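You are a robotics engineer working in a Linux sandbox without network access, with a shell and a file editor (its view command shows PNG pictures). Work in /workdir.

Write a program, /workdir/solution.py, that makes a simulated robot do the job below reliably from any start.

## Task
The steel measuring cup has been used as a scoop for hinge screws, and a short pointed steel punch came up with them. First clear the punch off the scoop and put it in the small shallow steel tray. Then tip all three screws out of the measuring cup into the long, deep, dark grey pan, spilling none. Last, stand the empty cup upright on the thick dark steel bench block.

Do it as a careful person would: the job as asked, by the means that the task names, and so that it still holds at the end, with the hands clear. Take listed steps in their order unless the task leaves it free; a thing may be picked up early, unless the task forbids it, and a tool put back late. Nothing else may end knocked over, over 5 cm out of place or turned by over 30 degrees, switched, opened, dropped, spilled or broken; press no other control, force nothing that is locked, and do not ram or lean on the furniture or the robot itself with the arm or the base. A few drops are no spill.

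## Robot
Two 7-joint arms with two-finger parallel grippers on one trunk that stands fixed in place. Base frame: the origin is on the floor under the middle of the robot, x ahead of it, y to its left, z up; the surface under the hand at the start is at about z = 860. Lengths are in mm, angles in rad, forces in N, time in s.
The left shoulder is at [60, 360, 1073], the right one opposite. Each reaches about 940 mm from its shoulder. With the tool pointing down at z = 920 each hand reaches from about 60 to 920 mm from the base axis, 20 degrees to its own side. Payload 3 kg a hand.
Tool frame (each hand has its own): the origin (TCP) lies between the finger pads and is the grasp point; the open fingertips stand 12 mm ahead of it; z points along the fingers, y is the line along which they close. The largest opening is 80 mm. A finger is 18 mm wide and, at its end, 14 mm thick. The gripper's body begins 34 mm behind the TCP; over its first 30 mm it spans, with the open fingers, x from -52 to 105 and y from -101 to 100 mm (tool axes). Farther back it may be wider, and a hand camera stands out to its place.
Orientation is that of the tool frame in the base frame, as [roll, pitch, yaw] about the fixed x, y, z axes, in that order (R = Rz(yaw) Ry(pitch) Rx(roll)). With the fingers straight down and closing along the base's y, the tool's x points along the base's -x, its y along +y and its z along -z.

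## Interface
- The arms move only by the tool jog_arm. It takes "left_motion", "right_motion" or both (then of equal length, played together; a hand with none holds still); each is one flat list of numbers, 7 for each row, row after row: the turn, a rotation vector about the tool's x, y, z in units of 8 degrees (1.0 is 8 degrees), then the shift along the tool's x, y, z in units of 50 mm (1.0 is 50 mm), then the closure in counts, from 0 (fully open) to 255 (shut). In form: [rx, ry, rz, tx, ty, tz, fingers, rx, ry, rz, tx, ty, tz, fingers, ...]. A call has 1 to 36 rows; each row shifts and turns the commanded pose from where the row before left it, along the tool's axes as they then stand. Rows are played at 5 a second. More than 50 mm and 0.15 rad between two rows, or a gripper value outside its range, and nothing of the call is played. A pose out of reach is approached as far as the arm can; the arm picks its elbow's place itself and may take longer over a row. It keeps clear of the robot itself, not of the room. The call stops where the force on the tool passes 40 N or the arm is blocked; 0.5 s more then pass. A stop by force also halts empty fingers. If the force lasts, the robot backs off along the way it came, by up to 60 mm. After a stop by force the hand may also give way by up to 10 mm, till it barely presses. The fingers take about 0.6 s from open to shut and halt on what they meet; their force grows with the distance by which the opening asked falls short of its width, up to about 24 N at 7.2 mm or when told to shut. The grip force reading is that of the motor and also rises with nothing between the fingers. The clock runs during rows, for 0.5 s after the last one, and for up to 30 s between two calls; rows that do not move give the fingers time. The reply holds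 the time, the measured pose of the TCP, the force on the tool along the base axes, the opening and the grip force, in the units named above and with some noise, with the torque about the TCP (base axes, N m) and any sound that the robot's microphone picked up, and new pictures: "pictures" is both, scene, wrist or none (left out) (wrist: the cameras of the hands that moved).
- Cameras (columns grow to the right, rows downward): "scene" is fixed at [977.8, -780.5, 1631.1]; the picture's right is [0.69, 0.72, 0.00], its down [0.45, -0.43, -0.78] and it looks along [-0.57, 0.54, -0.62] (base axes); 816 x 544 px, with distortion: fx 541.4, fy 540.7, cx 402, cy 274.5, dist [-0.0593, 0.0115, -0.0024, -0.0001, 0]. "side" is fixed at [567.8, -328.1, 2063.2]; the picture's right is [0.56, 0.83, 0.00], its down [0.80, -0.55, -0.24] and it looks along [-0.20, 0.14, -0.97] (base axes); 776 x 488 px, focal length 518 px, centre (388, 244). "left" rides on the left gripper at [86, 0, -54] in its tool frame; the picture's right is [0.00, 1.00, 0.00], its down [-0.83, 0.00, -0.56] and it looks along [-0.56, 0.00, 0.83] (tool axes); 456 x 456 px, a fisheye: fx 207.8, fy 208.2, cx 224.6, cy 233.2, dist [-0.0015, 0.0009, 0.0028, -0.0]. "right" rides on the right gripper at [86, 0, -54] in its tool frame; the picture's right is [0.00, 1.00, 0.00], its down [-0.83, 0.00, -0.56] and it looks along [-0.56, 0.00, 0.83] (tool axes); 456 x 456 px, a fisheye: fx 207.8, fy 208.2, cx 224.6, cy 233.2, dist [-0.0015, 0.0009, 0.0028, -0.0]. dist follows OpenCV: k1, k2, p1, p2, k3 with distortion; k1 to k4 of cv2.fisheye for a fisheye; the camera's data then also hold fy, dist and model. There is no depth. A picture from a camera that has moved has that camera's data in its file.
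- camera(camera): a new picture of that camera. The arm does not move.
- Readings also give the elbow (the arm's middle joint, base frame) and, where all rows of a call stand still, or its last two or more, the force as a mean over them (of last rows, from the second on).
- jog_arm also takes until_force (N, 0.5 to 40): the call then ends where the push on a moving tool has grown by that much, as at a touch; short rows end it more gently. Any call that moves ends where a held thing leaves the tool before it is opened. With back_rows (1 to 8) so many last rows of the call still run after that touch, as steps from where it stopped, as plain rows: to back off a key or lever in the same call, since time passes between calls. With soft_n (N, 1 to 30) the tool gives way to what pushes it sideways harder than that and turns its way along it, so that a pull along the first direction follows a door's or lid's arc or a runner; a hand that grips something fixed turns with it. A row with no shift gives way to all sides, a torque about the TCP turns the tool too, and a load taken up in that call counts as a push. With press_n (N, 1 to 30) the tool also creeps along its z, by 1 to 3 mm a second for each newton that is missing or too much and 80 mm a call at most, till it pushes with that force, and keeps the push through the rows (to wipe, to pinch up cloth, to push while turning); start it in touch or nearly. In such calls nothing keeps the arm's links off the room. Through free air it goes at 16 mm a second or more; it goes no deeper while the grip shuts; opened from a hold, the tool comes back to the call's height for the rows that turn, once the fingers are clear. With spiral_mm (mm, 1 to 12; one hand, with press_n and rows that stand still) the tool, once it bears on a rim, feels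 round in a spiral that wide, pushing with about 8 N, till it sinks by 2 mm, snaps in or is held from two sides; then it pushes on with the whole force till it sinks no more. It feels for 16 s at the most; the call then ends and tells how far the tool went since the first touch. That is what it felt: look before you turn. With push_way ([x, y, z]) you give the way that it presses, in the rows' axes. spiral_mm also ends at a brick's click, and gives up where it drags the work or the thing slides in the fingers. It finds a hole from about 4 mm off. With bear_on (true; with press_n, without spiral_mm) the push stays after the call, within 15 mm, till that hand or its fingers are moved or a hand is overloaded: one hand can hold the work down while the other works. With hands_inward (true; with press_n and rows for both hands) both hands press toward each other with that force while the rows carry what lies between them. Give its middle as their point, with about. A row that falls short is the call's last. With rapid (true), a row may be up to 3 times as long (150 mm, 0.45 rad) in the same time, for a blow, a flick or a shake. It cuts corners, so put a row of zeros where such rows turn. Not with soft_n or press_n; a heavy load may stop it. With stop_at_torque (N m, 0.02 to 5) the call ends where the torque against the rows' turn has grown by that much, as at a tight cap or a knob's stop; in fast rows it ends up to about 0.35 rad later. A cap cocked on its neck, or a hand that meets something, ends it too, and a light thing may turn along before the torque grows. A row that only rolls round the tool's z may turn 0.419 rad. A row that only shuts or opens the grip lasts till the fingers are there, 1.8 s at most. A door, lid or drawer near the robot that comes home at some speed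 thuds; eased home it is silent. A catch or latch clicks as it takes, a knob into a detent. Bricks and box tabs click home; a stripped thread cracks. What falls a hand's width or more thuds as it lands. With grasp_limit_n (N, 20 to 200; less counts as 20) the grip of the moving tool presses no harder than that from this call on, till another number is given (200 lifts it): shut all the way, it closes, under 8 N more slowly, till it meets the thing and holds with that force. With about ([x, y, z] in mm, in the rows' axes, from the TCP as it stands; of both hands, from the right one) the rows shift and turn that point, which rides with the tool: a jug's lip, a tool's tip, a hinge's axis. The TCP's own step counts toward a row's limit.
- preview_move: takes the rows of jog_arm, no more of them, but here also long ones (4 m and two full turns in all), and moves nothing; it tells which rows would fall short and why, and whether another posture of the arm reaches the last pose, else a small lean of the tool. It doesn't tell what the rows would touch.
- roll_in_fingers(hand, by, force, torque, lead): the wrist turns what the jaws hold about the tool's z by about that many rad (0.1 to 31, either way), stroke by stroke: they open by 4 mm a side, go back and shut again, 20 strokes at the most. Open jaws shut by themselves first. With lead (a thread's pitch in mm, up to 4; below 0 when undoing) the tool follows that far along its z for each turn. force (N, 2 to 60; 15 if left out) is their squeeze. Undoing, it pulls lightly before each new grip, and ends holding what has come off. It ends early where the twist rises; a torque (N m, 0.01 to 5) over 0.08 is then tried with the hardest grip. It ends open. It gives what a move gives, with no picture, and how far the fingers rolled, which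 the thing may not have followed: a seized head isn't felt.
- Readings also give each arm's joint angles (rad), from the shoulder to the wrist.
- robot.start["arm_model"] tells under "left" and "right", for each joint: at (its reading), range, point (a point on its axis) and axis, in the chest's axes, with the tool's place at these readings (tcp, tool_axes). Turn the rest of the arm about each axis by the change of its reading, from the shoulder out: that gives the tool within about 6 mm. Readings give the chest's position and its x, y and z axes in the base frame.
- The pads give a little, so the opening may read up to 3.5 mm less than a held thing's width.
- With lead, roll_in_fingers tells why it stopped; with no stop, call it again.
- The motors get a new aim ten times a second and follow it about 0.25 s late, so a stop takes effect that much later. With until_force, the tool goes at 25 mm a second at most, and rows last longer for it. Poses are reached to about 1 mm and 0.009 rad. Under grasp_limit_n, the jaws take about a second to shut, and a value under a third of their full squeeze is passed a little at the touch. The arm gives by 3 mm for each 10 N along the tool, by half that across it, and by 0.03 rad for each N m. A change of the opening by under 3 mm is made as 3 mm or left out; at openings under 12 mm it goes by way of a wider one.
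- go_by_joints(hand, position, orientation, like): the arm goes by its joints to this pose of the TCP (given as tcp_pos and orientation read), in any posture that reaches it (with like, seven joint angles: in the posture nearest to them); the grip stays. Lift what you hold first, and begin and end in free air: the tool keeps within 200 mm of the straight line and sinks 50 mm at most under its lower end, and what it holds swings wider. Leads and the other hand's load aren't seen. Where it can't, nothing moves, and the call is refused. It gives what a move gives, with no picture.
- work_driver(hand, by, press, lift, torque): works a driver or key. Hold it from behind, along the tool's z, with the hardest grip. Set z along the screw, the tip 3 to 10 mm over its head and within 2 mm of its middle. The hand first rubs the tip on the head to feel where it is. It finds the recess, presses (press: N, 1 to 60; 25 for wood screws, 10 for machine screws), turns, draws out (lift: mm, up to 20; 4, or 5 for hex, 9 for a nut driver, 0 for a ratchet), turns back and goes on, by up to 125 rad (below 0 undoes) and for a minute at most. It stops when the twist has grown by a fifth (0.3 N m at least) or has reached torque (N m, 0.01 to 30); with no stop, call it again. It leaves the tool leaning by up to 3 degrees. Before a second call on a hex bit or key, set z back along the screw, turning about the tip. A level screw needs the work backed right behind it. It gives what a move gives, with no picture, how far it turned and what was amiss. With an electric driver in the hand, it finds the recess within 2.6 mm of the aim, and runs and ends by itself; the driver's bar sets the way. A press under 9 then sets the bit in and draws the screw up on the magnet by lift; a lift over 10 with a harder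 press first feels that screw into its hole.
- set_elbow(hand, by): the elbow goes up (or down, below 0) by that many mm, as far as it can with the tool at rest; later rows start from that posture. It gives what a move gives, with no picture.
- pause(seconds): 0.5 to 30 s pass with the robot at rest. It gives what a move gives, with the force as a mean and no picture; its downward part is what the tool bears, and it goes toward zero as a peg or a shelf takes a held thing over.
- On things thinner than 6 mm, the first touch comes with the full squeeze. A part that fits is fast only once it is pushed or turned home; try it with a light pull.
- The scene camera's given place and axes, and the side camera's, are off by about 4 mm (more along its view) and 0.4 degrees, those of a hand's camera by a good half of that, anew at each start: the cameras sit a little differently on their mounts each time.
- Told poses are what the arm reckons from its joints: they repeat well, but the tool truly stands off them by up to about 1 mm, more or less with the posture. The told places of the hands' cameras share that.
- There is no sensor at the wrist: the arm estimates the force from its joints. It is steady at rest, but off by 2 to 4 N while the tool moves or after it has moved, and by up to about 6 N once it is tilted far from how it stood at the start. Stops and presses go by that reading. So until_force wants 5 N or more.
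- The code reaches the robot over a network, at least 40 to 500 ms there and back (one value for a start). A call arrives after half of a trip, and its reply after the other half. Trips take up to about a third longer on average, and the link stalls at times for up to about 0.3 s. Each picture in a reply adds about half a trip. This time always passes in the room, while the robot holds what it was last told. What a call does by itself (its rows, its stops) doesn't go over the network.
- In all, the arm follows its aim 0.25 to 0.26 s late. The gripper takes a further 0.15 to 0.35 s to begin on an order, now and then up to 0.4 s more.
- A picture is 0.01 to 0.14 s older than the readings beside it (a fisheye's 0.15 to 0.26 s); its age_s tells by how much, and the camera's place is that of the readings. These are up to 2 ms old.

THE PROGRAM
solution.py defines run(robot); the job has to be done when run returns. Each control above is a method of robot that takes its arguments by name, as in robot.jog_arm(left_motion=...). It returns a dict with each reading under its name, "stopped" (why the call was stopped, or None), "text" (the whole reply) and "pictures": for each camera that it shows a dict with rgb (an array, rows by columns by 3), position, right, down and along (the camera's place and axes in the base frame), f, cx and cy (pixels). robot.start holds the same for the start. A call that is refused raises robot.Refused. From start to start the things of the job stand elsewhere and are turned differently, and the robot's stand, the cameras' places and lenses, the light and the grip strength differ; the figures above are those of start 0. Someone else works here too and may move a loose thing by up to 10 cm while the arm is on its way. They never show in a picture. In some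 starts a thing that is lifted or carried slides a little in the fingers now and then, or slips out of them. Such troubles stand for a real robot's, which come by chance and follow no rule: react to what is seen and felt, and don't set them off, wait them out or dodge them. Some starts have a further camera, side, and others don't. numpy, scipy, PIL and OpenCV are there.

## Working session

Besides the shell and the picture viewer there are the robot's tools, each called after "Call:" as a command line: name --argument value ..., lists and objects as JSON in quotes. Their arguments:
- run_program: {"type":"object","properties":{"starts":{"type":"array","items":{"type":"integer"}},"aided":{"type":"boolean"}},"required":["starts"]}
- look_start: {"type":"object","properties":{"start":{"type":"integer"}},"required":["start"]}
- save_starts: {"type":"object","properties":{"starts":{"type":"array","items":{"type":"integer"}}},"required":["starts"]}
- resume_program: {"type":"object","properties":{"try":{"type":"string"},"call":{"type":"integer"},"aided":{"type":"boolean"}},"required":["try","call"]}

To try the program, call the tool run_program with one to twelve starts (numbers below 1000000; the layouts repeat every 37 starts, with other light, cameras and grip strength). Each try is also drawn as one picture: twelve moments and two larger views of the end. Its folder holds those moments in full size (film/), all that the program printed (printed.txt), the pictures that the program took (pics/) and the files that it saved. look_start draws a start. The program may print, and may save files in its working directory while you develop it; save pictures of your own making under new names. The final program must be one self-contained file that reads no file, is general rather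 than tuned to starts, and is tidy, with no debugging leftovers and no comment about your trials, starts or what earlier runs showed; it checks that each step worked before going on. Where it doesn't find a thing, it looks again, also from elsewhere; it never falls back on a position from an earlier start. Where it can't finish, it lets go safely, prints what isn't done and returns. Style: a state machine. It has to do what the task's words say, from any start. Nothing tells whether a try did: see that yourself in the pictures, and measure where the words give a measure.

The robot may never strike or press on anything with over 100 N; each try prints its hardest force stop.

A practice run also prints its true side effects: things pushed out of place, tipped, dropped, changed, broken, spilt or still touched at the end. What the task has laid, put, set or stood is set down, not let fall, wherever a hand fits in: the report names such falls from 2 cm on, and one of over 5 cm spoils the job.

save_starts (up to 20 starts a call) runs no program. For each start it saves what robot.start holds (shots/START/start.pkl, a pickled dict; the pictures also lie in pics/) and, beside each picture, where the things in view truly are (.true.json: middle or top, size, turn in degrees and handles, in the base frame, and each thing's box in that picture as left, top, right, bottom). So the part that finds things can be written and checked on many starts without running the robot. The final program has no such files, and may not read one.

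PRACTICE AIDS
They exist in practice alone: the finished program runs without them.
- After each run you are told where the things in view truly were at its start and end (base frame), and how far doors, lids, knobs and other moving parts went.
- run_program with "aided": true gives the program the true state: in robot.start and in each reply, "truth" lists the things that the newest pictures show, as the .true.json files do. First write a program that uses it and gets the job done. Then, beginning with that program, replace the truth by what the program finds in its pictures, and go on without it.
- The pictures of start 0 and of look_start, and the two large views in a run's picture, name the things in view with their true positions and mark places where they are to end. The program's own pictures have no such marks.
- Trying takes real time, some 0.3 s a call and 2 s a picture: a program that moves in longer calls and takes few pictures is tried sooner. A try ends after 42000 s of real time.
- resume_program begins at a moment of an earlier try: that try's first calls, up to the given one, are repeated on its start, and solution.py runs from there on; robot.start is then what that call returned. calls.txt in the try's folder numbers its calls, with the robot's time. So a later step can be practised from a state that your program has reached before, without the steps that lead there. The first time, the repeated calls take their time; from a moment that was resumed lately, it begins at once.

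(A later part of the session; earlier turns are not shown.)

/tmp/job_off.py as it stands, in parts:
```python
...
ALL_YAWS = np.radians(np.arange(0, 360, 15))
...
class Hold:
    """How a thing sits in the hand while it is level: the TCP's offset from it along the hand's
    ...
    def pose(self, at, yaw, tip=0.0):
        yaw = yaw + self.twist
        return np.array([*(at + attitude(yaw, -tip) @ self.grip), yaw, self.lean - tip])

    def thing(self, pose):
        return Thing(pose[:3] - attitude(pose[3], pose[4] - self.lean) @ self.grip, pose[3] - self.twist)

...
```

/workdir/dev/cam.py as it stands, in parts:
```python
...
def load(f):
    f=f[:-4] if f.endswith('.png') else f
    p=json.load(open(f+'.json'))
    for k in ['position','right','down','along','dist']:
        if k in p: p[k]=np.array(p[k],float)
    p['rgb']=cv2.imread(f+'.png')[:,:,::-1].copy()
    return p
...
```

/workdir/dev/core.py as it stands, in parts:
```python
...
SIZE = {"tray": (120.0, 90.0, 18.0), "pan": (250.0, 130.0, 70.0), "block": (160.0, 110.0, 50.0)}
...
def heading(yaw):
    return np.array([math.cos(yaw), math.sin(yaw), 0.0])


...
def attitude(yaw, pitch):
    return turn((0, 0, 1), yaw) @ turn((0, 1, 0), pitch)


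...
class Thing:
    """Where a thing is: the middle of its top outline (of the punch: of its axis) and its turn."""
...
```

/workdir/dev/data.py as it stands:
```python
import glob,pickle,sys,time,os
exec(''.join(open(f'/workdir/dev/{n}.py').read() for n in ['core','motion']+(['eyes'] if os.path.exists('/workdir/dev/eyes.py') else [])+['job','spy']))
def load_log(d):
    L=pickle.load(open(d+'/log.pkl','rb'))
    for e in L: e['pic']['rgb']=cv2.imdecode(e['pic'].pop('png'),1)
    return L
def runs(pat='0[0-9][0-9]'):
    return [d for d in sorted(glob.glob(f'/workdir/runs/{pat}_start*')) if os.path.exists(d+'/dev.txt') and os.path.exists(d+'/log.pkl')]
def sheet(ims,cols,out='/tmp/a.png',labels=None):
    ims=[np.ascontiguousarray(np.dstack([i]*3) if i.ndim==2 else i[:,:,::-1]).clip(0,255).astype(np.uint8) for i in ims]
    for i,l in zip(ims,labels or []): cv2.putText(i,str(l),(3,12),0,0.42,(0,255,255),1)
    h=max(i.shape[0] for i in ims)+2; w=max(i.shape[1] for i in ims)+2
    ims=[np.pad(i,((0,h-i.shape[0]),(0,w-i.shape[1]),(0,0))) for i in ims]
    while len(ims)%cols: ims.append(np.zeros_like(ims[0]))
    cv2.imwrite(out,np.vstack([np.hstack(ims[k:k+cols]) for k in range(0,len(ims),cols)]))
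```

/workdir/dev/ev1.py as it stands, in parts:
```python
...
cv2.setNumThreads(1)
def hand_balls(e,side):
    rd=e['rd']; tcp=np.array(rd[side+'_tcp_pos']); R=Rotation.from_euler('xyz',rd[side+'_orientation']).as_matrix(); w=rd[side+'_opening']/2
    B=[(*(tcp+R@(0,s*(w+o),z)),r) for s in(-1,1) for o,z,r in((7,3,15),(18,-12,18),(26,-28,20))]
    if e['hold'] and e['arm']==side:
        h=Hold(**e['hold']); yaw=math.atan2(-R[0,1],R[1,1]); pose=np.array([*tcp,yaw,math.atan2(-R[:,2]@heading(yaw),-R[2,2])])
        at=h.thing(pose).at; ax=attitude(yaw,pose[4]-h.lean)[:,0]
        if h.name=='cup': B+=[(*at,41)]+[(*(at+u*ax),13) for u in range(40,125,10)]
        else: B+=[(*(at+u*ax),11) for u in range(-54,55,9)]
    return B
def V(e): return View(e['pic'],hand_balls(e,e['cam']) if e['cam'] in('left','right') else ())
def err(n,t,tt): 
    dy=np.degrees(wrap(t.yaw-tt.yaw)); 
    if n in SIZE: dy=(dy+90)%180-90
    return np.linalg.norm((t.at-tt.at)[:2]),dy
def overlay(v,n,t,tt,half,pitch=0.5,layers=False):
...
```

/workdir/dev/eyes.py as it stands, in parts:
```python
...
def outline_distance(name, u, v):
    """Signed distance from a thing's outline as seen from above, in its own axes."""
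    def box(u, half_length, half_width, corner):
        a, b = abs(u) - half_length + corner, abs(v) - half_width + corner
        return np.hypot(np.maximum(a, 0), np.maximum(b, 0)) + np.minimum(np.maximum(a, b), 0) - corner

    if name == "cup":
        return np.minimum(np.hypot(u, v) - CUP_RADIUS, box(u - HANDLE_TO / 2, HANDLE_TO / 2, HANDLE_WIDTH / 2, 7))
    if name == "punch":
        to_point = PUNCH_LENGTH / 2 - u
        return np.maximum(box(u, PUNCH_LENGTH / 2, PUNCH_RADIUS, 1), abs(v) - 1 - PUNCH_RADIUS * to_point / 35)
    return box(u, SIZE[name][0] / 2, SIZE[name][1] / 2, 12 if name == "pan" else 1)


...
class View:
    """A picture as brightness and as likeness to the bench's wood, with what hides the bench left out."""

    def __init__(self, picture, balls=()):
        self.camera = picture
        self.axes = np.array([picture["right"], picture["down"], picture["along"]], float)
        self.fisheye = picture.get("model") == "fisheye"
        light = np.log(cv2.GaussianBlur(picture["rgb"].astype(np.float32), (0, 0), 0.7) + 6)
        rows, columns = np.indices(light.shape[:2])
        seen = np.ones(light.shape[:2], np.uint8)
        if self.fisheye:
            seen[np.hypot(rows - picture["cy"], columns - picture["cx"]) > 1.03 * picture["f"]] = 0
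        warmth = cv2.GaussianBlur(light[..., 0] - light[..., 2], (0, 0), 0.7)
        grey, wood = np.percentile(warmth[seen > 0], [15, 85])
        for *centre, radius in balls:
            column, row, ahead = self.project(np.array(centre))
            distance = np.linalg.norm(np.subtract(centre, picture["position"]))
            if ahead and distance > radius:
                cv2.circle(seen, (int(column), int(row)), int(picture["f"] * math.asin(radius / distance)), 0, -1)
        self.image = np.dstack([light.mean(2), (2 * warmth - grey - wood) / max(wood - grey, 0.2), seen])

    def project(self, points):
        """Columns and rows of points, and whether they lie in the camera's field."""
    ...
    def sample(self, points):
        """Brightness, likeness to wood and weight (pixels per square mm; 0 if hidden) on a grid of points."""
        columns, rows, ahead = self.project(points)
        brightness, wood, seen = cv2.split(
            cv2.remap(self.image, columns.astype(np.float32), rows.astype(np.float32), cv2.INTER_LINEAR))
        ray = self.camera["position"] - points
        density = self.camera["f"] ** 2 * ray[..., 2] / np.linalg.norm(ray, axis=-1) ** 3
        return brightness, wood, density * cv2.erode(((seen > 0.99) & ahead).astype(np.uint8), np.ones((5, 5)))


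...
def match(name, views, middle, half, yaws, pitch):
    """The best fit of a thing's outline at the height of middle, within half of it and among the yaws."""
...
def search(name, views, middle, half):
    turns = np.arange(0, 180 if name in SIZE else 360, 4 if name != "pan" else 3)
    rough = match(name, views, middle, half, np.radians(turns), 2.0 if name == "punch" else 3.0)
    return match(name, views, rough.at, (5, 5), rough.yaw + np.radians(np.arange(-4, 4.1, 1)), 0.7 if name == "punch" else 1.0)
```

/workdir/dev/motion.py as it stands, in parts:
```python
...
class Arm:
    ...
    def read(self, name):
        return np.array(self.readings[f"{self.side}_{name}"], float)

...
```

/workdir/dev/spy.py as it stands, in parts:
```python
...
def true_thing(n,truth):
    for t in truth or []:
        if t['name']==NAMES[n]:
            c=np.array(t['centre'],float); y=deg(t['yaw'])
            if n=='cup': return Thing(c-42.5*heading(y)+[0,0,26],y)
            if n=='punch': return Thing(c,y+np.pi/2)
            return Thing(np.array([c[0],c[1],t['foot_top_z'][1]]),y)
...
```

```bash
cd /workdir && grep -v "off " runs/012_start7/dev.txt | cut -c1-220; echo; grep -v "off " runs/012_start16/dev.txt | tail -32 | cut -c1-250; cat > /tmp/v.py <<'E'
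exec(open('/workdir/dev/data.py').read())
L=load_log('runs/012_start7')
W=[e for e in L if 'cup' in e['tag'] or e['tag'] in('look pan 0','tipped back','look pan 3')]
for e in W: print(e['tag'],[(t['name'][:5],t['centre']) for t in e['truth'] if 'hinge screw' in t['name'] or 'cup' in t['name']])
sheet([e['pic']['rgb'] for e in W[:8]],4,labels=[e['tag'] for e in W])
E
python /tmp/v.py; grep -n "left the tool" -B4 runs/012_start7/calls.txt | cut -c1-400; ls runs/012_start7
```

```text
   0.0 SURVEY
  21.3 TAKE_PUNCH
  43.8    inhand [lifted punch] punch [ 0.2 -0.2 -0.1] tilt 2 dyaw 0 open 14.3 42.1
  43.8 LAY_PUNCH
  51.2    inhand [look tray 0] punch [ 0.6  0.1 -0.4] tilt 2 dyaw 1 open 14.3 42.2
  54.8    inhand [look tray 1] punch [ 0.1  0.5 -1.4] tilt 2 dyaw 0 open 14.3 42.1
  59.1 down dz=2.0
  65.3    LEFT [look tray 2] centre punch [705.0, -103.0, 869.0] -69.0 tilt 0
  65.3 TAKE_CUP
  83.6    STOP [look cup 1] stopped in row 6 (left hand): the held thing left the tool; the commanded pose is now the measured one [450.3 319.2 924.9] 17.7
  83.6    heard thud
  85.5 TAKE_CUP
  89.1    LEFT [look cup 0] measuring cup [451.0, 345.0, 886.0] 94.0 tilt 0
 106.0    inhand [lifted cup] cup [ 0.7 -1.6  0. ] tilt 0 dyaw 1 open 17.7 41.7
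 106.0 TIP_CUP
 116.5    inhand [look pan 0] cup [ 1.  -0.7  0.1] tilt 0 dyaw 1 open 17.7 42.0
 172.2    inhand [tipped back] cup [ 6.8 -0.6 38.9] tilt 46 dyaw 1 open 18.4 42.2
 176.4    inhand [upright] cup [ 0.7 -1.4 -0.1] tilt 0 dyaw 1 open 18.4 41.9
 176.4 STAND_CUP
 182.5    inhand [look block 0] cup [ 0.4 -1.8 -0.6] tilt 1 dyaw 1 open 18.4 42.4
 185.5    inhand [look block 1] cup [ 1.4 -1.3 -0.8] tilt 1 dyaw 1 open 18.4 42.2
 228.0 down dz=0.7
 234.3    LEFT [look cup 2] measuring cup [324.0, -334.0, 936.0] 136.0 tilt 0
 234.3 FINISH

  53.5 TAKE_CUP
  70.1    inhand [lifted cup] cup [-0.7 -0.2  0.4] tilt 0 dyaw 0 open 17.9 29.6
  70.1 TIP_CUP
  78.5    inhand [look pan 0] cup [-0.7 -0.3  0.2] tilt 0 dyaw 0 open 17.9 29.9
 118.9    heard thud
 124.5    inhand [tipped back] cup [ 5.1 -0.2 37.7] tilt 45 dyaw 0 open 18.4 30.2
 128.1    inhand [upright] cup [-1.5 -0.2 -0.8] tilt 1 dyaw 1 open 18.4 30.3
 128.1 STAND_CUP
 128.1    plan left  cost 92.0 rank inf [ 2. 50. 40.  0.  0.  0.  0.  0.] [-105.  150.   45.   45.] 45.0
 128.1 SET_ASIDE
 129.4    inhand [spots] cup [-1.4 -0.2 -0.9] tilt 1 dyaw 1 open 18.4 30.2
 130.6    inhand [spots] cup [-1.4 -0.2 -0.9] tilt 1 dyaw 1 open 18.4 30.0
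 130.6    inhand [spots] cup [-1.4 -0.2 -0.9] tilt 1 dyaw 1 open 18.4 30.0
 130.6    inhand [spots] cup [-1.4 -0.2 -0.9] tilt 1 dyaw 1 open 18.4 30.0
 139.9 STAND_CUP
 139.9    plan left  cost 92.0 rank inf [ 2. 50. 40.  0.  0.  0.  0.  0.] [-120.  142.   45.   45.] 45.0
 139.9 SET_ASIDE
 141.0    inhand [spots] cup [-2.7 -2.3  3.3] tilt 6 dyaw 1 open 18.4 29.7
 142.2    inhand [spots] cup [-2.8 -2.3  3.4] tilt 6 dyaw 1 open 18.4 30.1
 142.2    inhand [spots] cup [-2.8 -2.3  3.4] tilt 6 dyaw 1 open 18.4 30.1
 142.2    inhand [spots] cup [-2.8 -2.3  3.4] tilt 6 dyaw 1 open 18.4 30.1
 157.6 down dz=-4.7
 160.8 CHANGE_ARMS
 166.2 TAKE_CUP
 170.9    LEFT [look cup 0] measuring cup [413.0, -284.0, 886.0] 29.0 tilt 0
 181.8    inhand [lifted cup] cup [0.5 0.3 0.5] tilt 0 dyaw 0 open 18.4 30.2
 181.8 STAND_CUP
 186.9    inhand [look block 0] cup [ 0.6  1.3 -0.3] tilt 0 dyaw -1 open 18.4 30.0
 189.3    inhand [look block 1] cup [0.3 1.6 0.3] tilt 0 dyaw -1 open 18.4 30.2
 224.6 down dz=-0.3
 229.8    LEFT [look cup 2] measuring cup [477.0, -556.0, 936.0] 29.0 tilt 0
 229.8 FINISH
look cup 0 [('measu', [450.0, 292.0, 886.0])]
look cup 1 [('measu', [450.0, 292.0, 886.0]), ('hinge', [440.0, 262.0, 870.0]), ('hinge', [440.0, 238.0, 870.0]), ('hinge', [462.0, 250.0, 870.0])]
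look cup 0 [('measu', [451.0, 345.0, 886.0])]
look cup 0 [('measu', [451.0, 345.0, 886.0])]
look cup 1 [('measu', [451.0, 345.0, 886.0]), ('hinge', [481.0, 310.0, 870.0]), ('hinge', [473.0, 295.0, 868.0])]
lifted cup [('measu', [451.0, 345.0, 984.0]), ('hinge', [480.0, 310.0, 968.0]), ('hinge', [472.0, 294.0, 965.0])]
look pan 0 [('measu', [358.0, -68.0, 984.0]), ('hinge', [376.0, -25.0, 967.0]), ('hinge', [412.0, -24.0, 964.0])]
tipped back [('measu', [363.0, -66.0, 1025.0]), ('hinge', [499.0, -16.0, 868.0]), ('hinge', [430.0, -14.0, 868.0])]
look cup 2 [('measu', [324.0, -334.0, 936.0]), ('hinge', [430.0, -14.0, 868.0])]
look pan 3 [('measu', [324.0, -334.0, 936.0]), ('hinge', [499.0, -16.0, 868.0]), ('hinge', [493.0, 246.0, 864.0])]
calls.txt
dev.txt
film
film.png
log.pkl
pics
printed.txt
solution.py
```

View /tmp/a.png

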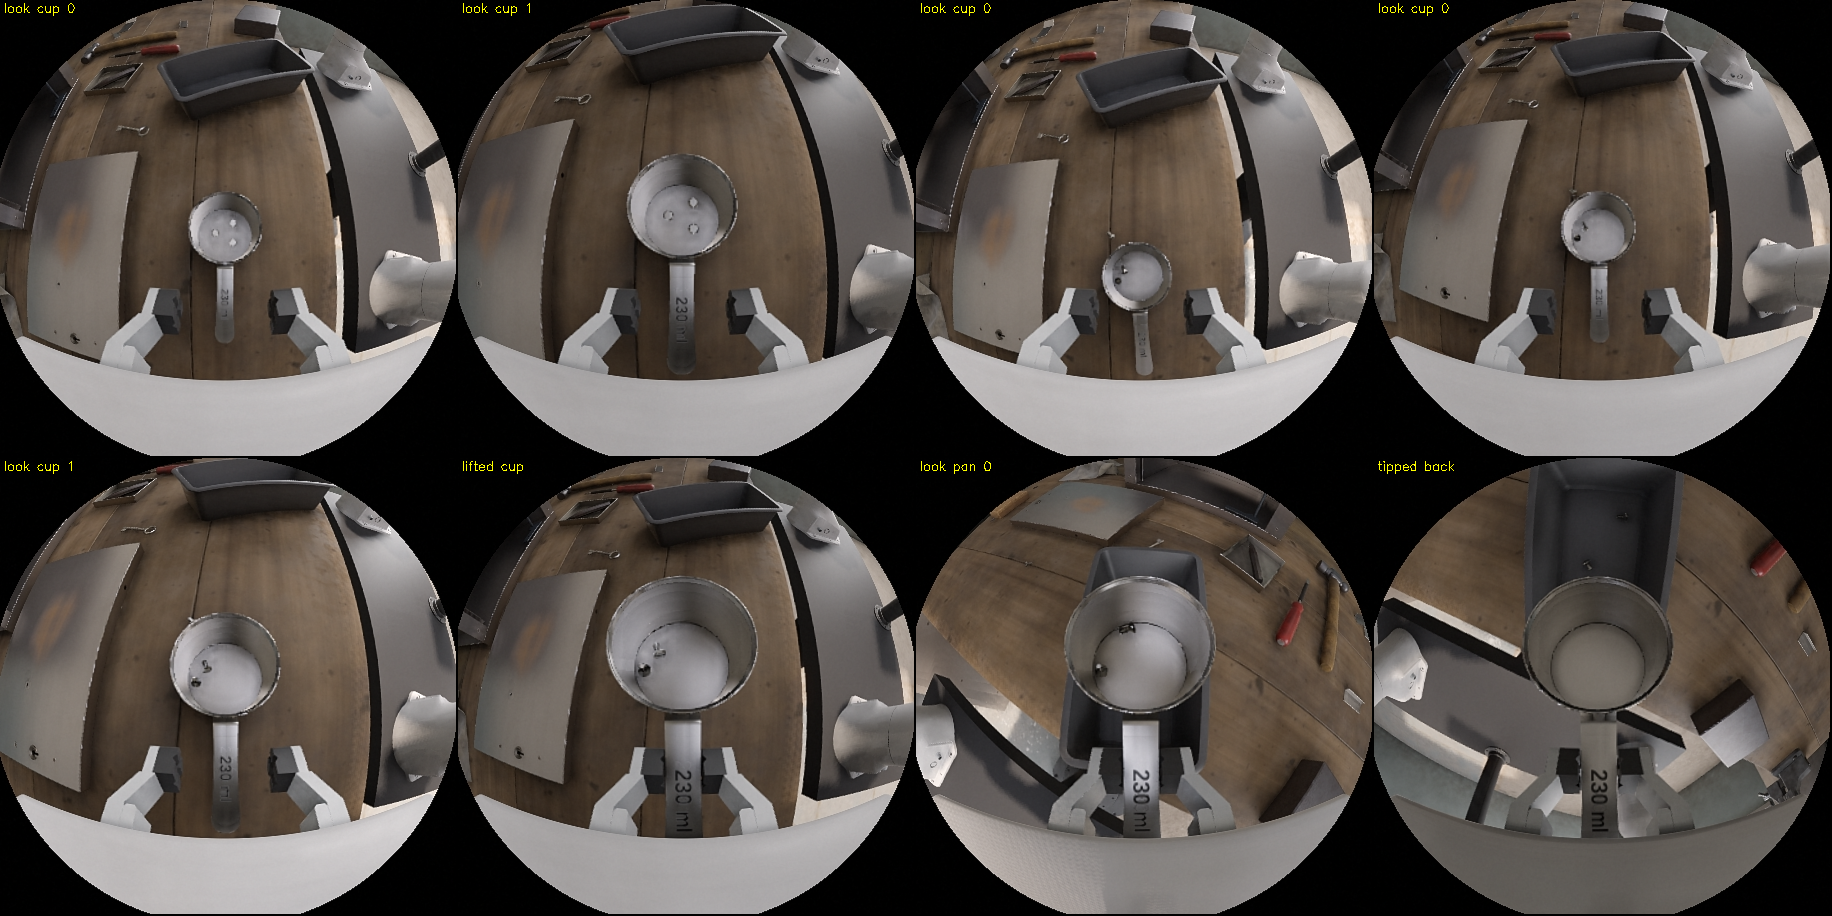

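```bash
cd /workdir && awk '$2+0>126 && $2+0<160 || NR<3' runs/012_start16/calls.txt | cut -c1-260 | head -30; head -3 runs/012_start16/calls.txt | cut -c1-200; cat > /tmp/v.py <<'E'
exec(open('/workdir/dev/data.py').read())
L=load_log('runs/012_start16')
for e in L:
    if e['tag'] in('upright','spots') and e['cam']=='left':
        r=e['rd']; print(e['tag'],r['time_s'],r['left_tcp_pos'],r['left_orientation'],r['left_joint angles'])
print(pickle.load(open('shots/16/start.pkl','rb'))['arm_model']['left']['range'])
E
python /tmp/v.py
```

```text
1 0.3 s preview_move
2 1.8 s jog_arm
107 127.1 s jog_arm
108 128.1 s jog_arm
109 128.2 s camera
110 129.4 s jog_arm
111 129.6 s camera
112 130.6 s jog_arm
113 130.8 s camera
114 131.1 s camera
115 131.4 s camera
116 133.5 s preview_move
117 138.2 s jog_arm
118 139.9 s jog_arm
119 141.0 s jog_arm
120 141.2 s camera
121 142.2 s jog_arm
122 142.4 s camera
123 142.7 s camera
124 143.0 s camera
125 144.9 s preview_move
126 152.8 s jog_arm
127 153.7 s jog_arm
128 155.4 s jog_arm
129 157.6 s jog_arm
130 159.3 s jog_arm
1 0.3 s preview_move
2 1.8 s jog_arm
3 2.7 s jog_arm
upright 128.1 [342.3, -103.9, 1007.3] [3.14, -0.792, 1.314] [0.744, 0.504, 0.553, 1.627, -0.62, 1.82, -0.414]
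spots 129.4 [342.2, -103.8, 1007.3] [3.138, -0.794, 1.314] [0.744, 0.504, 0.553, 1.627, -0.62, 1.82, -0.414]
spots 141.0 [594.1, 36.2, 925.1] [3.129, -0.794, 1.054] [0.412, 0.555, 0.386, 1.772, -1.014, 1.318, -0.806]
[[-2.86234, 2.86234], [-1.72788, 1.72788], [-2.86234, 2.86234], [0.10472, 3.03687], [-2.86234, 2.86234], [-0.57596, 3.12414], [-3.64774, 2.07694]]
```

View /workdir/runs/012_start16/film.png

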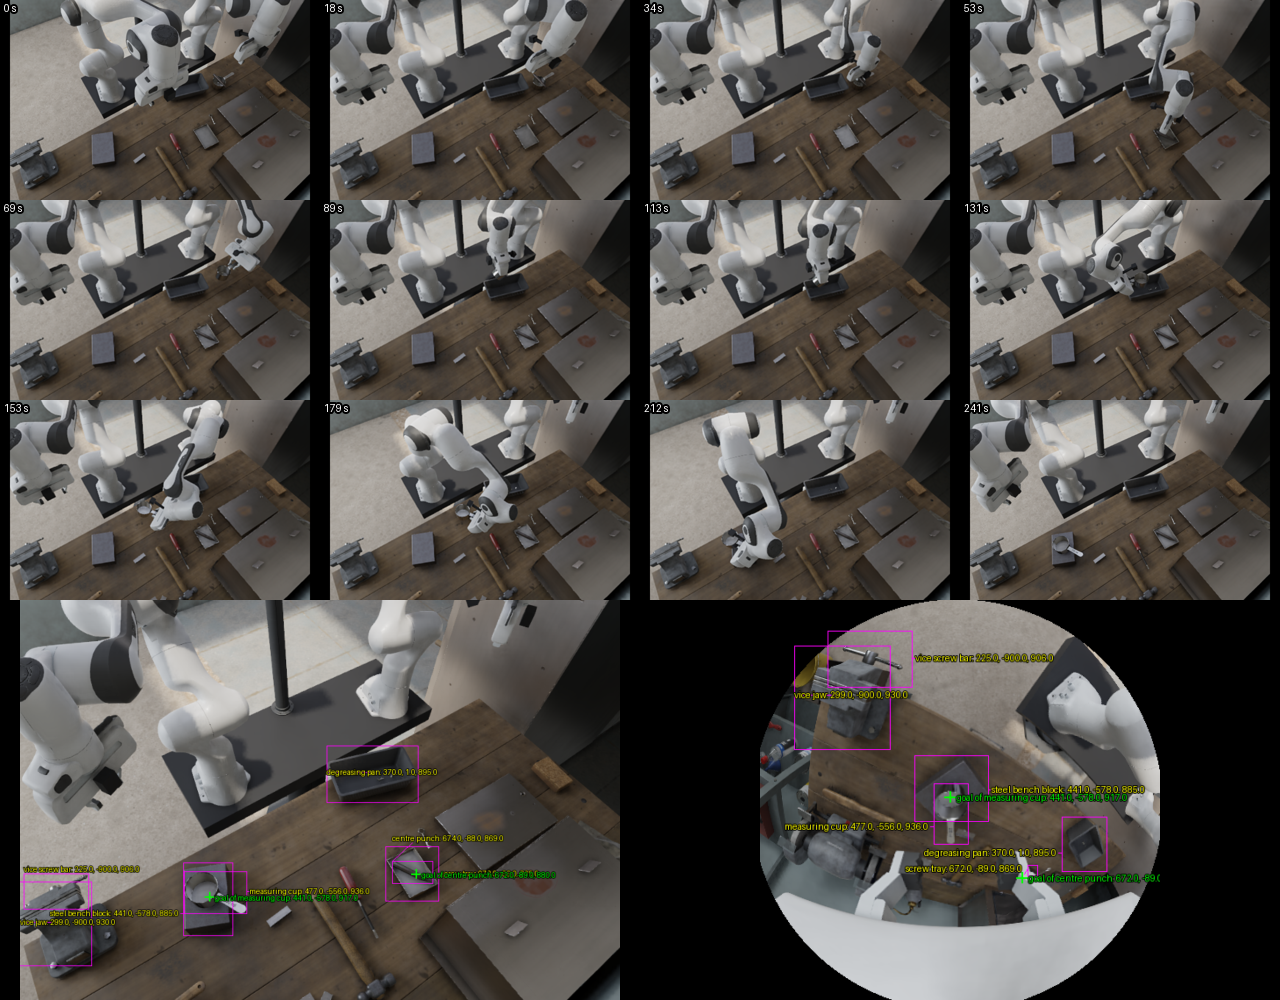

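```bash
cd /workdir && sed -i 's/B+=\[(\*at,41)\]/B+=[(*at,CUPBALL)]/' dev/ev1.py && echo "CUPBALL=39" >> dev/ev1.py && cat > /tmp/e.py <<'E'
exec(open('/workdir/dev/ev1.py').read())
from multiprocessing import Pool
def job(d):
    L=load_log(d); R=[]
    for e in L:
        if not e['tag'].startswith('off'): continue
        _,n,ox,oy=e['tag'].split(); o=np.array([float(ox),float(oy),0]); tt=true_thing(n,e['truth']) or Thing(**e['things'][n])
        v=[V(e)]; old=tt.at+o
        t=search(n,v,old,(120,120)); st=match(n,v,old,(6,6),tt.yaw+np.radians([-2,0,2]),2.0); t2=match(n,v,t.at,(2,2),[t.yaw],2.0)
        R.append((n,round(np.linalg.norm(o)/5)*5,d[-7:],st.score,t2.score,t2.score-st.score,*err(n,t,tt)))
    return R
R=sum(Pool(2).map(job,runs('012')),[])
np.set_printoptions(precision=2)
for key in sorted({r[:2] for r in R}):
    s=np.array([r[3:] for r in R if r[:2]==key])
    print(key,'stay',np.percentile(s[:,0],[0,50,100]),'best',np.percentile(s[:,1],[0,50,100]),'gain',np.percentile(s[:,2],[0,50,100]),'err',np.sort(s[:,3])[-4:].round())
E
python /tmp/e.py
```

```text
('block', 0) stay [0.4  0.48 0.51] best [0.44 0.48 0.51] gain [-0.01  0.    0.04] err [  3.   4.   4. 146.]
('block', 25) stay [0.22 0.28 0.37] best [0.41 0.46 0.54] gain [0.11 0.18 0.27] err [  4.   4.   4. 151.]
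('block', 35) stay [0.17 0.23 0.34] best [0.43 0.46 0.53] gain [0.11 0.23 0.31] err [  5.  10.  11. 129.]
('block', 40) stay [0.27 0.27 0.27] best [0.39 0.39 0.39] gain [0.12 0.12 0.12] err [27.]
('block', 45) stay [0.17 0.17 0.17] best [0.48 0.48 0.48] gain [0.31 0.31 0.31] err [1.]
('block', 50) stay [0.16 0.2  0.28] best [0.41 0.48 0.54] gain [0.17 0.27 0.33] err [  5.   7.  38. 167.]
('block', 60) stay [0.27 0.27 0.27] best [0.42 0.42 0.42] gain [0.14 0.14 0.14] err [166.]
('block', 70) stay [0.15 0.21 0.32] best [0.41 0.48 0.57] gain [0.15 0.26 0.4 ] err [  7.  35.  37. 123.]
('block', 100) stay [0.14 0.2  0.24] best [0.44 0.49 0.63] gain [0.22 0.3  0.43] err [  8.  10.  57. 102.]
('pan', 0) stay [0.44 0.48 0.58] best [0.46 0.48 0.58] gain [-0.    0.    0.03] err [ 7.  8. 28. 38.]
('pan', 25) stay [0.26 0.4  0.46] best [0.46 0.51 0.59] gain [0.02 0.11 0.22] err [13. 14. 40. 45.]
('pan', 35) stay [0.28 0.34 0.47] best [0.44 0.51 0.59] gain [0.01 0.16 0.3 ] err [15. 19. 32. 64.]
('pan', 50) stay [0.17 0.29 0.47] best [0.46 0.54 0.63] gain [0.16 0.23 0.34] err [ 9. 12. 22. 39.]
('pan', 70) stay [0.06 0.33 0.44] best [0.46 0.53 0.6 ] gain [0.03 0.25 0.42] err [14. 14. 64. 89.]
('pan', 100) stay [0.08 0.26 0.39] best [0.46 0.54 0.67] gain [0.08 0.26 0.47] err [11. 12. 14. 95.]
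```

```bash
cd /workdir && cat > /tmp/e.py <<'E'
exec(open('/workdir/dev/ev1.py').read())
ims=[];lab=[]
for d in runs('012')[:4]:
    L=load_log(d); k=0
    for e in L:
        if e['tag'].startswith('off'): k+=1
        if e['tag'] in('look pan 0','look pan 3') or (e['tag'].startswith('off') and k in(1,12)):
            n=e['tag'].split()[1]; tt=true_thing(n,e['truth']); v=V(e); t=search(n,[v],tt.at,(100,100))
            ims.append(overlay(v,n,t,tt,160,0.8)); lab.append(f"{d[-2:]} {e['tag']} {t.score:.2f} {(t.at-tt.at)[:2].round()}")
sheet(ims[:12],4,labels=lab)
E
python /tmp/e.py
```

```text
(no output)
```

View /tmp/a.png

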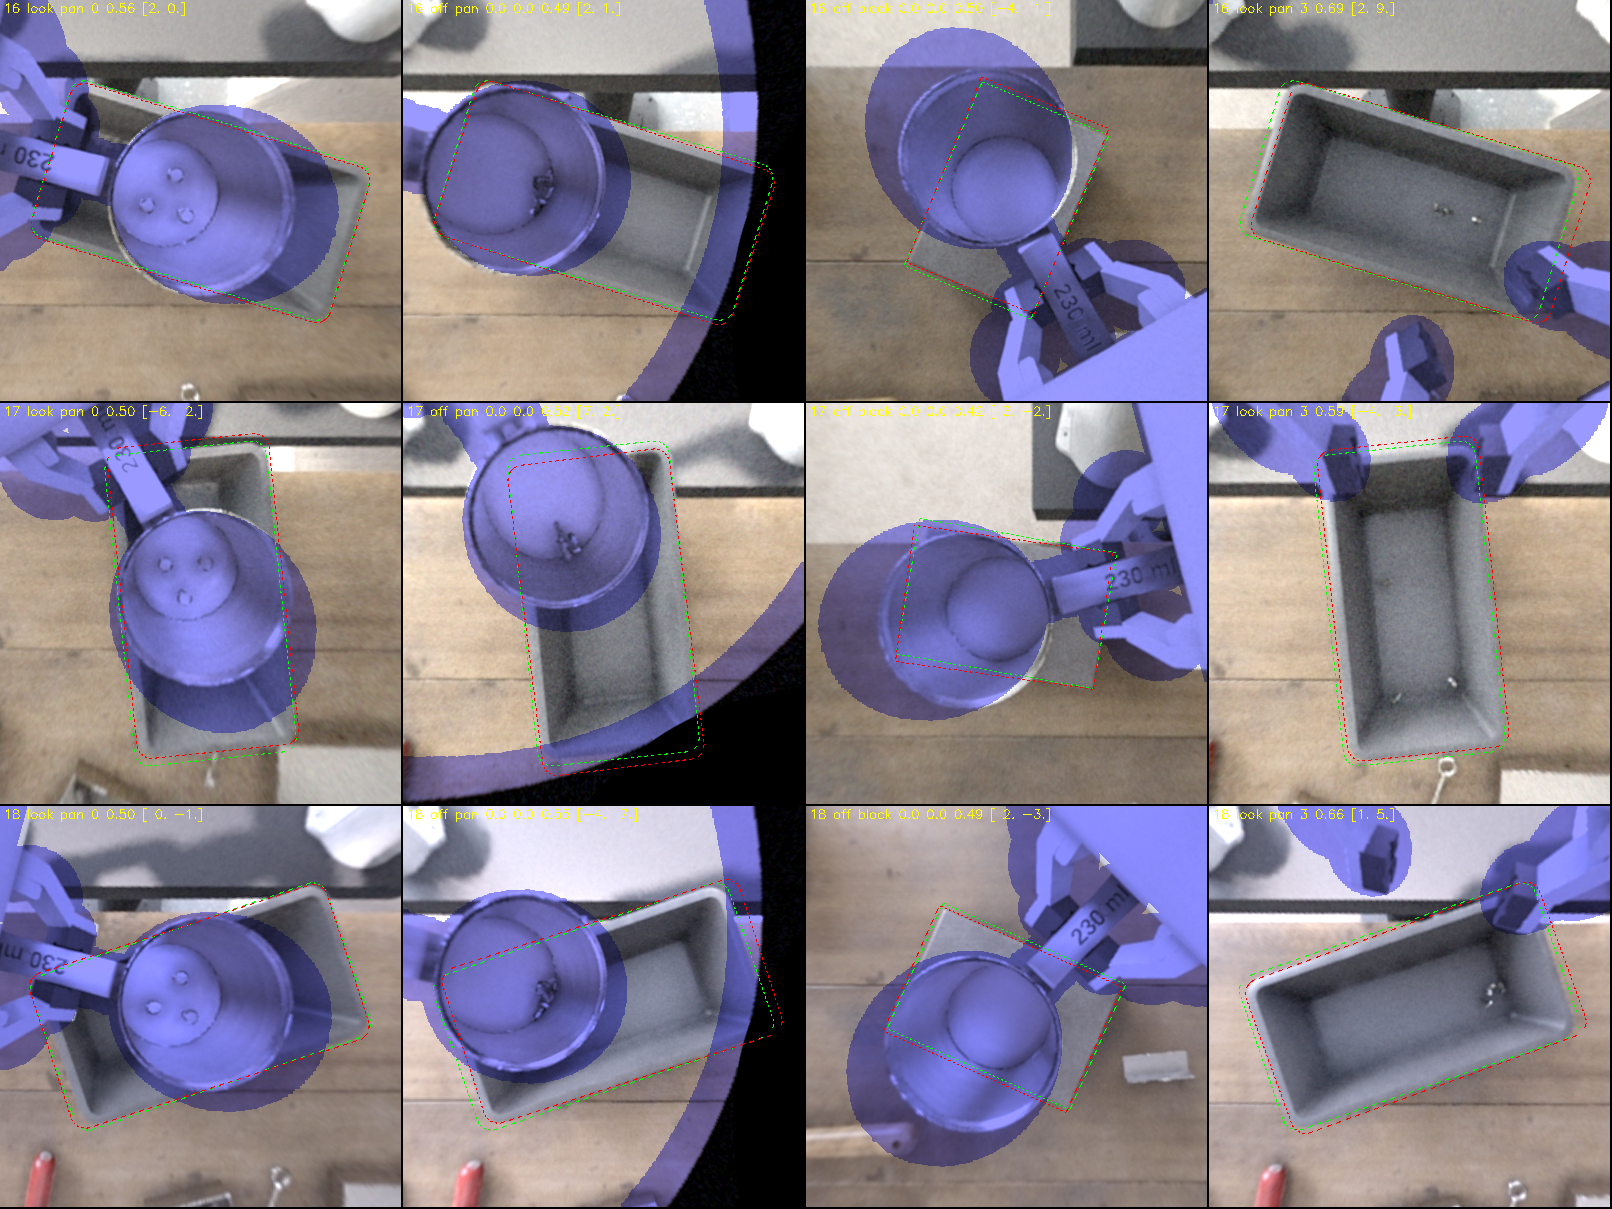

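```bash
cd /workdir && python - <<'E'
s=open('dev/eyes.py').read()
s=s.replace("def __init__(self, picture, balls=()):","def __init__(self, picture, in_the_way=()):")
a=s.index("        for *centre, radius in balls:"); b=s.index("        self.image = ")
s=s[:a]+'''        for corners in in_the_way:
            cv2.fillConvexPoly(seen, cv2.convexHull(np.stack(self.project(corners)[:2], 1).astype(np.int32)), 0)
'''+s[b:]
s=s.replace("1.03 * picture","1.06 * picture").replace("np.ones((5, 5))","np.ones((3, 3))")
open('dev/eyes.py','w').write(s)
s=open('dev/ev1.py').read()
a=s.index("def hand_balls"); b=s.index("def V(e)")
s=s[:a]+'''def corners(xs,ys,zs): return np.array([(x,y,z) for x in xs for y in ys for z in zs],float)
def hand_balls(e,side):
    rd=e['rd']; tcp=np.array(rd[side+'_tcp_pos']); R=Rotation.from_euler('xyz',rd[side+'_orientation']).as_matrix(); w=rd[side+'_opening']/2
    B=[tcp+np.vstack([corners((-12,12),(s*(w-4),s*(w+20)),(15,-12)),corners((-12,14),(s*(w/2+14),s*(w/2+50)),(-34,))])@R.T for s in(-1,1)]
    if e['hold'] and e['arm']==side:
        h=Hold(**e['hold']); yaw=math.atan2(-R[0,1],R[1,1]); pose=np.array([*tcp,yaw,math.atan2(-R[:,2]@heading(yaw),-R[2,2])])
        at=h.thing(pose).at; A=attitude(yaw,pose[4]-h.lean)
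        if h.name=='cup': S=[np.array([43*heading(a) for a in ALL_YAWS]),corners((30,100),(-13,13),(0,))]
        else: S=[corners((-60,60),(-11,11),(-9,9))]
        B+=[at+p@A.T for p in S]
    return B
'''+s[b:]
open('dev/ev1.py','w').write(s)
E
cat > /tmp/e.py <<'E'
exec(open('/workdir/dev/ev1.py').read())
from multiprocessing import Pool
def job(d):
    L=load_log(d); R={}
    S=[V(e) for e in L if e['tag'] in('start','SURVEY') and e['cam'] in('left','right')]
    for n,tag in(('pan','look pan 3'),('tray','look tray 2'),('block',None)):
        e=[e for e in L if e['tag']==(tag or 'look block 0')][0]; tt=true_thing(n,e['truth']); s0=SIZE[n]
        for k,vs in enumerate([S]+([[V(e)]] if tag else [])):
            for dl in(-8,-6,-4,-2,0,2):
              for dz in (0,-4):
                SIZE[n]=(s0[0]+dl,s0[1]+dl,s0[2])
                t=match(n,vs,tt.at+(0,0,dz),(12,12),[tt.yaw],1.5); R[n,k,dz,dl]=(t.score,err(n,t,tt)[0])
        SIZE[n]=s0
    return R
R=Pool(2).map(job,runs('012')+runs('008'))
for k in R[0]: 
    a=np.array([r[k] for r in R]); print(k,a[:,0].mean().round(2),a[:,1].mean().round(1),end=' | ' if k[3]<2 else '\n') if 0 else None
for n in('pan','tray','block'):
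  for k in(0,1):
    for dz in(0,-4):
      if (n,k,dz,0) in R[0]: print(n,k,dz,[(dl,)+tuple(np.mean([r[n,k,dz,dl] for r in R],0).round(2).tolist()) for dl in(-8,-6,-4,-2,0,2)])
E
python /tmp/e.py
```

```text
pan 0 0 [(-8, 0.99, 3.91), (-6, 0.97, 3.66), (-4, 0.94, 3.47), (-2, 0.92, 2.86), (0, 0.9, 3.13), (2, 0.86, 3.68)]
pan 0 -4 [(-8, 0.99, 3.34), (-6, 0.98, 2.75), (-4, 0.97, 2.27), (-2, 0.95, 2.67), (0, 0.92, 2.94), (2, 0.88, 3.47)]
pan 1 0 [(-8, 0.85, 4.33), (-6, 0.8, 3.69), (-4, 0.77, 2.04), (-2, 0.74, 3.91), (0, 0.68, 4.97), (2, 0.61, 8.15)]
pan 1 -4 [(-8, 0.87, 4.75), (-6, 0.87, 4.66), (-4, 0.83, 4.26), (-2, 0.8, 2.59), (0, 0.78, 2.14), (2, 0.73, 3.35)]
tray 0 0 [(-8, 0.65, 6.26), (-6, 0.67, 4.46), (-4, 0.7, 3.47), (-2, 0.72, 3.23), (0, 0.73, 3.09), (2, 0.73, 3.02)]
tray 0 -4 [(-8, 0.67, 6.21), (-6, 0.68, 5.39), (-4, 0.69, 3.1), (-2, 0.71, 2.47), (0, 0.73, 3.03), (2, 0.73, 3.35)]
tray 1 0 [(-8, 0.68, 4.88), (-6, 0.72, 3.79), (-4, 0.76, 3.17), (-2, 0.79, 2.65), (0, 0.78, 2.57), (2, 0.73, 2.71)]
tray 1 -4 [(-8, 0.65, 5.61), (-6, 0.67, 4.67), (-4, 0.71, 3.12), (-2, 0.76, 2.33), (0, 0.78, 2.22), (2, 0.79, 2.64)]
block 0 0 [(-8, 0.83, 3.24), (-6, 0.9, 3.39), (-4, 0.95, 3.75), (-2, 0.98, 3.96), (0, 0.97, 3.77), (2, 0.93, 3.36)]
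block 0 -4 [(-8, 0.78, 3.63), (-6, 0.86, 3.96), (-4, 0.93, 4.26), (-2, 0.97, 4.3), (0, 0.98, 4.16), (2, 0.96, 4.05)]
```

```bash
cd /workdir && python - <<'E'
s=open('dev/eyes.py').read()
s=s.replace('''    return box(u, SIZE[name][0] / 2, SIZE[name][1] / 2, 12 if name == "pan" else 1)''','''    corner, rolled_rim = (12, 3) if name == "pan" else (1, 0.5)
    return box(u, SIZE[name][0] / 2, SIZE[name][1] / 2, corner) + rolled_rim''')
open('dev/eyes.py','w').write(s)
E
cat > /tmp/e.py <<'E'
exec(open('/workdir/dev/ev1.py').read())
from multiprocessing import Pool
def job(d):
    L=load_log(d); R=[]
    for e in L:
        if e['cam']!=e['arm']: continue
        if e['tag'].startswith('off'): _,n,ox,oy=e['tag'].split(); k=n
        elif e['tag'] in('look pan 0','look block 0','look block 1','look tray 0','look tray 1'): n=e['tag'].split()[1]; ox=oy=0; k=e['tag']
        else: continue
        if k=='pan': continue
        o=np.array([float(ox),float(oy),0]); tt=true_thing(n,e['truth']) or Thing(**e['things'][n])
        v=[V(e)]; old=tt.at+o
        t=search(n,v,old,(120,120)); st=match(n,v,old,(6,6),tt.yaw+np.radians([-2,0,2]),2.0); t2=match(n,v,t.at,(2,2),[t.yaw],2.0)
        R.append((k,round(np.linalg.norm(o)/5)*5,d[-7:],st.score,t2.score,t2.score-st.score,*err(n,t,tt)))
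    return R
R=sum(Pool(2).map(job,runs('012')+runs('00[89]')),[])
np.set_printoptions(precision=2)
for key in sorted({r[:2] for r in R}):
    s=np.array([r[3:] for r in R if r[:2]==key])
    print(key,'stay',np.percentile(s[:,0],[0,50,100]),'best',np.percentile(s[:,1],[0,50,100]),'gain',np.percentile(s[:,2],[0,50,100]),'err',np.sort(s[:,3])[-4:].round())
E
python /tmp/e.py
```

```text
('block', 0) stay [0.39 0.47 0.5 ] best [0.43 0.47 0.5 ] gain [-0.    0.    0.05] err [  2.   3.   4. 146.]
('block', 25) stay [0.21 0.29 0.38] best [0.4  0.45 0.53] gain [0.09 0.16 0.25] err [  3.   3.   4. 151.]
('block', 35) stay [0.18 0.24 0.35] best [0.38 0.45 0.52] gain [0.09 0.22 0.28] err [10. 33. 34. 77.]
('block', 40) stay [0.27 0.27 0.27] best [0.39 0.39 0.39] gain [0.12 0.12 0.12] err [32.]
('block', 45) stay [0.18 0.18 0.18] best [0.47 0.47 0.47] gain [0.29 0.29 0.29] err [1.]
('block', 50) stay [0.17 0.21 0.29] best [0.42 0.48 0.53] gain [0.12 0.26 0.31] err [  5.   5.   6. 165.]
('block', 60) stay [0.27 0.27 0.27] best [0.43 0.43 0.43] gain [0.15 0.15 0.15] err [3.]
('block', 70) stay [0.16 0.21 0.32] best [0.4  0.47 0.57] gain [0.13 0.26 0.38] err [  5.   7.  35. 123.]
('block', 100) stay [0.15 0.22 0.28] best [0.43 0.51 0.62] gain [0.2  0.29 0.44] err [  9.  10.  58. 104.]
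('look block 0', 0) stay [0.37 0.45 0.49] best [0.37 0.45 0.49] gain [-0.    0.    0.06] err [ 48.  49.  57. 125.]
('look block 1', 0) stay [0.37 0.46 0.52] best [0.38 0.46 0.52] gain [-0.01  0.    0.05] err [ 48.  89. 137. 146.]
('look pan 0', 0) stay [0.52 0.56 0.67] best [0.52 0.55 0.67] gain [-0.01  0.    0.01] err [7. 7. 8. 8.]
('look tray 0', 0) stay [0.57 0.63 0.72] best [0.58 0.64 0.72] gain [-0.01  0.    0.02] err [5. 6. 6. 6.]
('look tray 1', 0) stay [0.48 0.56 0.65] best [0.46 0.56 0.67] gain [-0.11  0.    0.02] err [  6.   6.   7. 126.]
```

```bash
cd /workdir && cat > /tmp/e.py <<'E'
exec(open('/workdir/dev/ev1.py').read())
from multiprocessing import Pool
def shield(n,t):
    if n=='cup': c=corners((-44,128),(-44,44),(0,-52))
    elif n=='punch': c=corners((-60,60),(-10,10),(-8,8))
    else: c=corners((-SIZE[n][0]/2-5,SIZE[n][0]/2+5),(-SIZE[n][1]/2-5,SIZE[n][1]/2+5),(0,-SIZE[n][2]))
    return t.at+c@attitude(t.yaw,0).T
def job(d):
    L=load_log(d); R=[]
    S=[e for e in L if e['tag'] in('SURVEY',) and e['cam'] in('left','right')]
    for n in ('tray','pan','block','cup'):
        tt=next(filter(None,[true_thing(n,e['truth']) for e in L]))
        m=np.array([*WORK_AREA[0],tt.at[2]])
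        t=search(n,[V(e) for e in S],m,WORK_AREA[1]); f=search(n,[View(e['pic'],hand_balls(e,e['cam'])+[shield(n,tt)]) for e in S],m,WORK_AREA[1])
        R.append(('survey '+n,t.score,f.score,err(n,t,tt)[0]))
    for e in L:
        if e['cam']!=e['arm'] or not e['tag'].startswith('look'): continue
        n=e['tag'].split()[1]; tt=true_thing(n,e['truth'])
        if tt is None or e['tag'] in('look punch 1',): continue
        sh=hand_balls(e,e['cam'])
        t=match(n,[V(e)],tt.at,(8,8),tt.yaw+np.radians(np.arange(-3,4)),1.0); f=search(n,[View(e['pic'],sh+[shield(n,tt)])],tt.at,(140,140))
        R.append((e['tag'],t.score,f.score,err(n,t,tt)[0]))
        if e['tag']=='look cup 0':
            R.append(('no punch on cup',0,search('punch',[V(e)],tt.at+(0,0,6),(25,25)).score,0))
        if e['tag']=='look tray 2':
            p=true_thing('punch',e['truth']); t=search('punch',[V(e)],np.array([*tt.at[:2],868.5]),(100,100)); f=search('punch',[View(e['pic'],sh+[shield('punch',p)])],p.at,(140,140))
            R.append(('punch in tray',t.score,f.score,err('punch',t,p)[0]))
    return R
R=sum(Pool(2).map(job,runs('012')+runs('008')),[])
np.set_printoptions(precision=2)
for key in sorted({r[0] for r in R}):
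    s=np.array([r[1:] for r in R if r[0]==key])
    print(f'{key:16}',len(s),'true',np.percentile(s[:,0],[0,50,100]),'false',np.percentile(s[:,1],[0,50,100]),'err',np.sort(s[:,2])[-4:].round())
E
time python /tmp/e.py
```

```text
look block 0     14 true [0.39 0.49 0.53] false [0.3  0.38 0.46] err [3. 4. 4. 6.]
look block 1     14 true [0.4  0.5  0.53] false [0.29 0.4  0.48] err [2. 3. 4. 5.]
look cup 0       18 true [0.83 0.92 0.94] false [0.37 0.4  0.56] err [4. 4. 4. 5.]
look cup 1       17 true [0.77 0.83 0.88] false [0.34 0.38 0.56] err [4. 4. 4. 5.]
look cup 2       14 true [0.61 0.76 0.84] false [0.36 0.4  0.5 ] err [3. 5. 5. 6.]
look pan 0       14 true [0.53 0.58 0.69] false [0.34 0.41 0.5 ] err [5. 5. 6. 7.]
look pan 3       14 true [0.73 0.82 0.91] false [0.38 0.43 0.47] err [5. 5. 6. 6.]
look punch 0     28 true [0.5  0.66 0.76] false [0.59 0.74 0.86] err [6. 6. 7. 7.]
look tray 0      14 true [0.62 0.69 0.78] false [0.32 0.41 0.47] err [4. 5. 5. 6.]
look tray 1      14 true [0.54 0.62 0.68] false [0.24 0.39 0.45] err [3. 4. 4. 4.]
look tray 2      14 true [0.75 0.85 0.96] false [0.33 0.42 0.54] err [4. 4. 5. 6.]
no punch on cup  18 true [0. 0. 0.] false [0.35 0.41 0.47] err [0. 0. 0. 0.]
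punch in tray    14 true [0.53 0.77 0.87] false [0.53 0.64 0.76] err [  4.  42.  44. 108.]
survey block     14 true [0.93 1.01 1.07] false [0.47 0.54 0.59] err [5. 6. 6. 8.]
survey cup       14 true [0.67 0.83 0.85] false [0.45 0.55 0.61] err [3. 3. 4. 6.]
survey pan       14 true [0.82 0.98 1.05] false [0.47 0.51 0.56] err [5. 5. 6. 7.]
survey tray      14 true [0.63 0.75 0.91] false [0.52 0.58 0.65] err [5. 5. 6. 6.]
real	3m12.538s
user	5m24.549s
sys	0m1.506s
```

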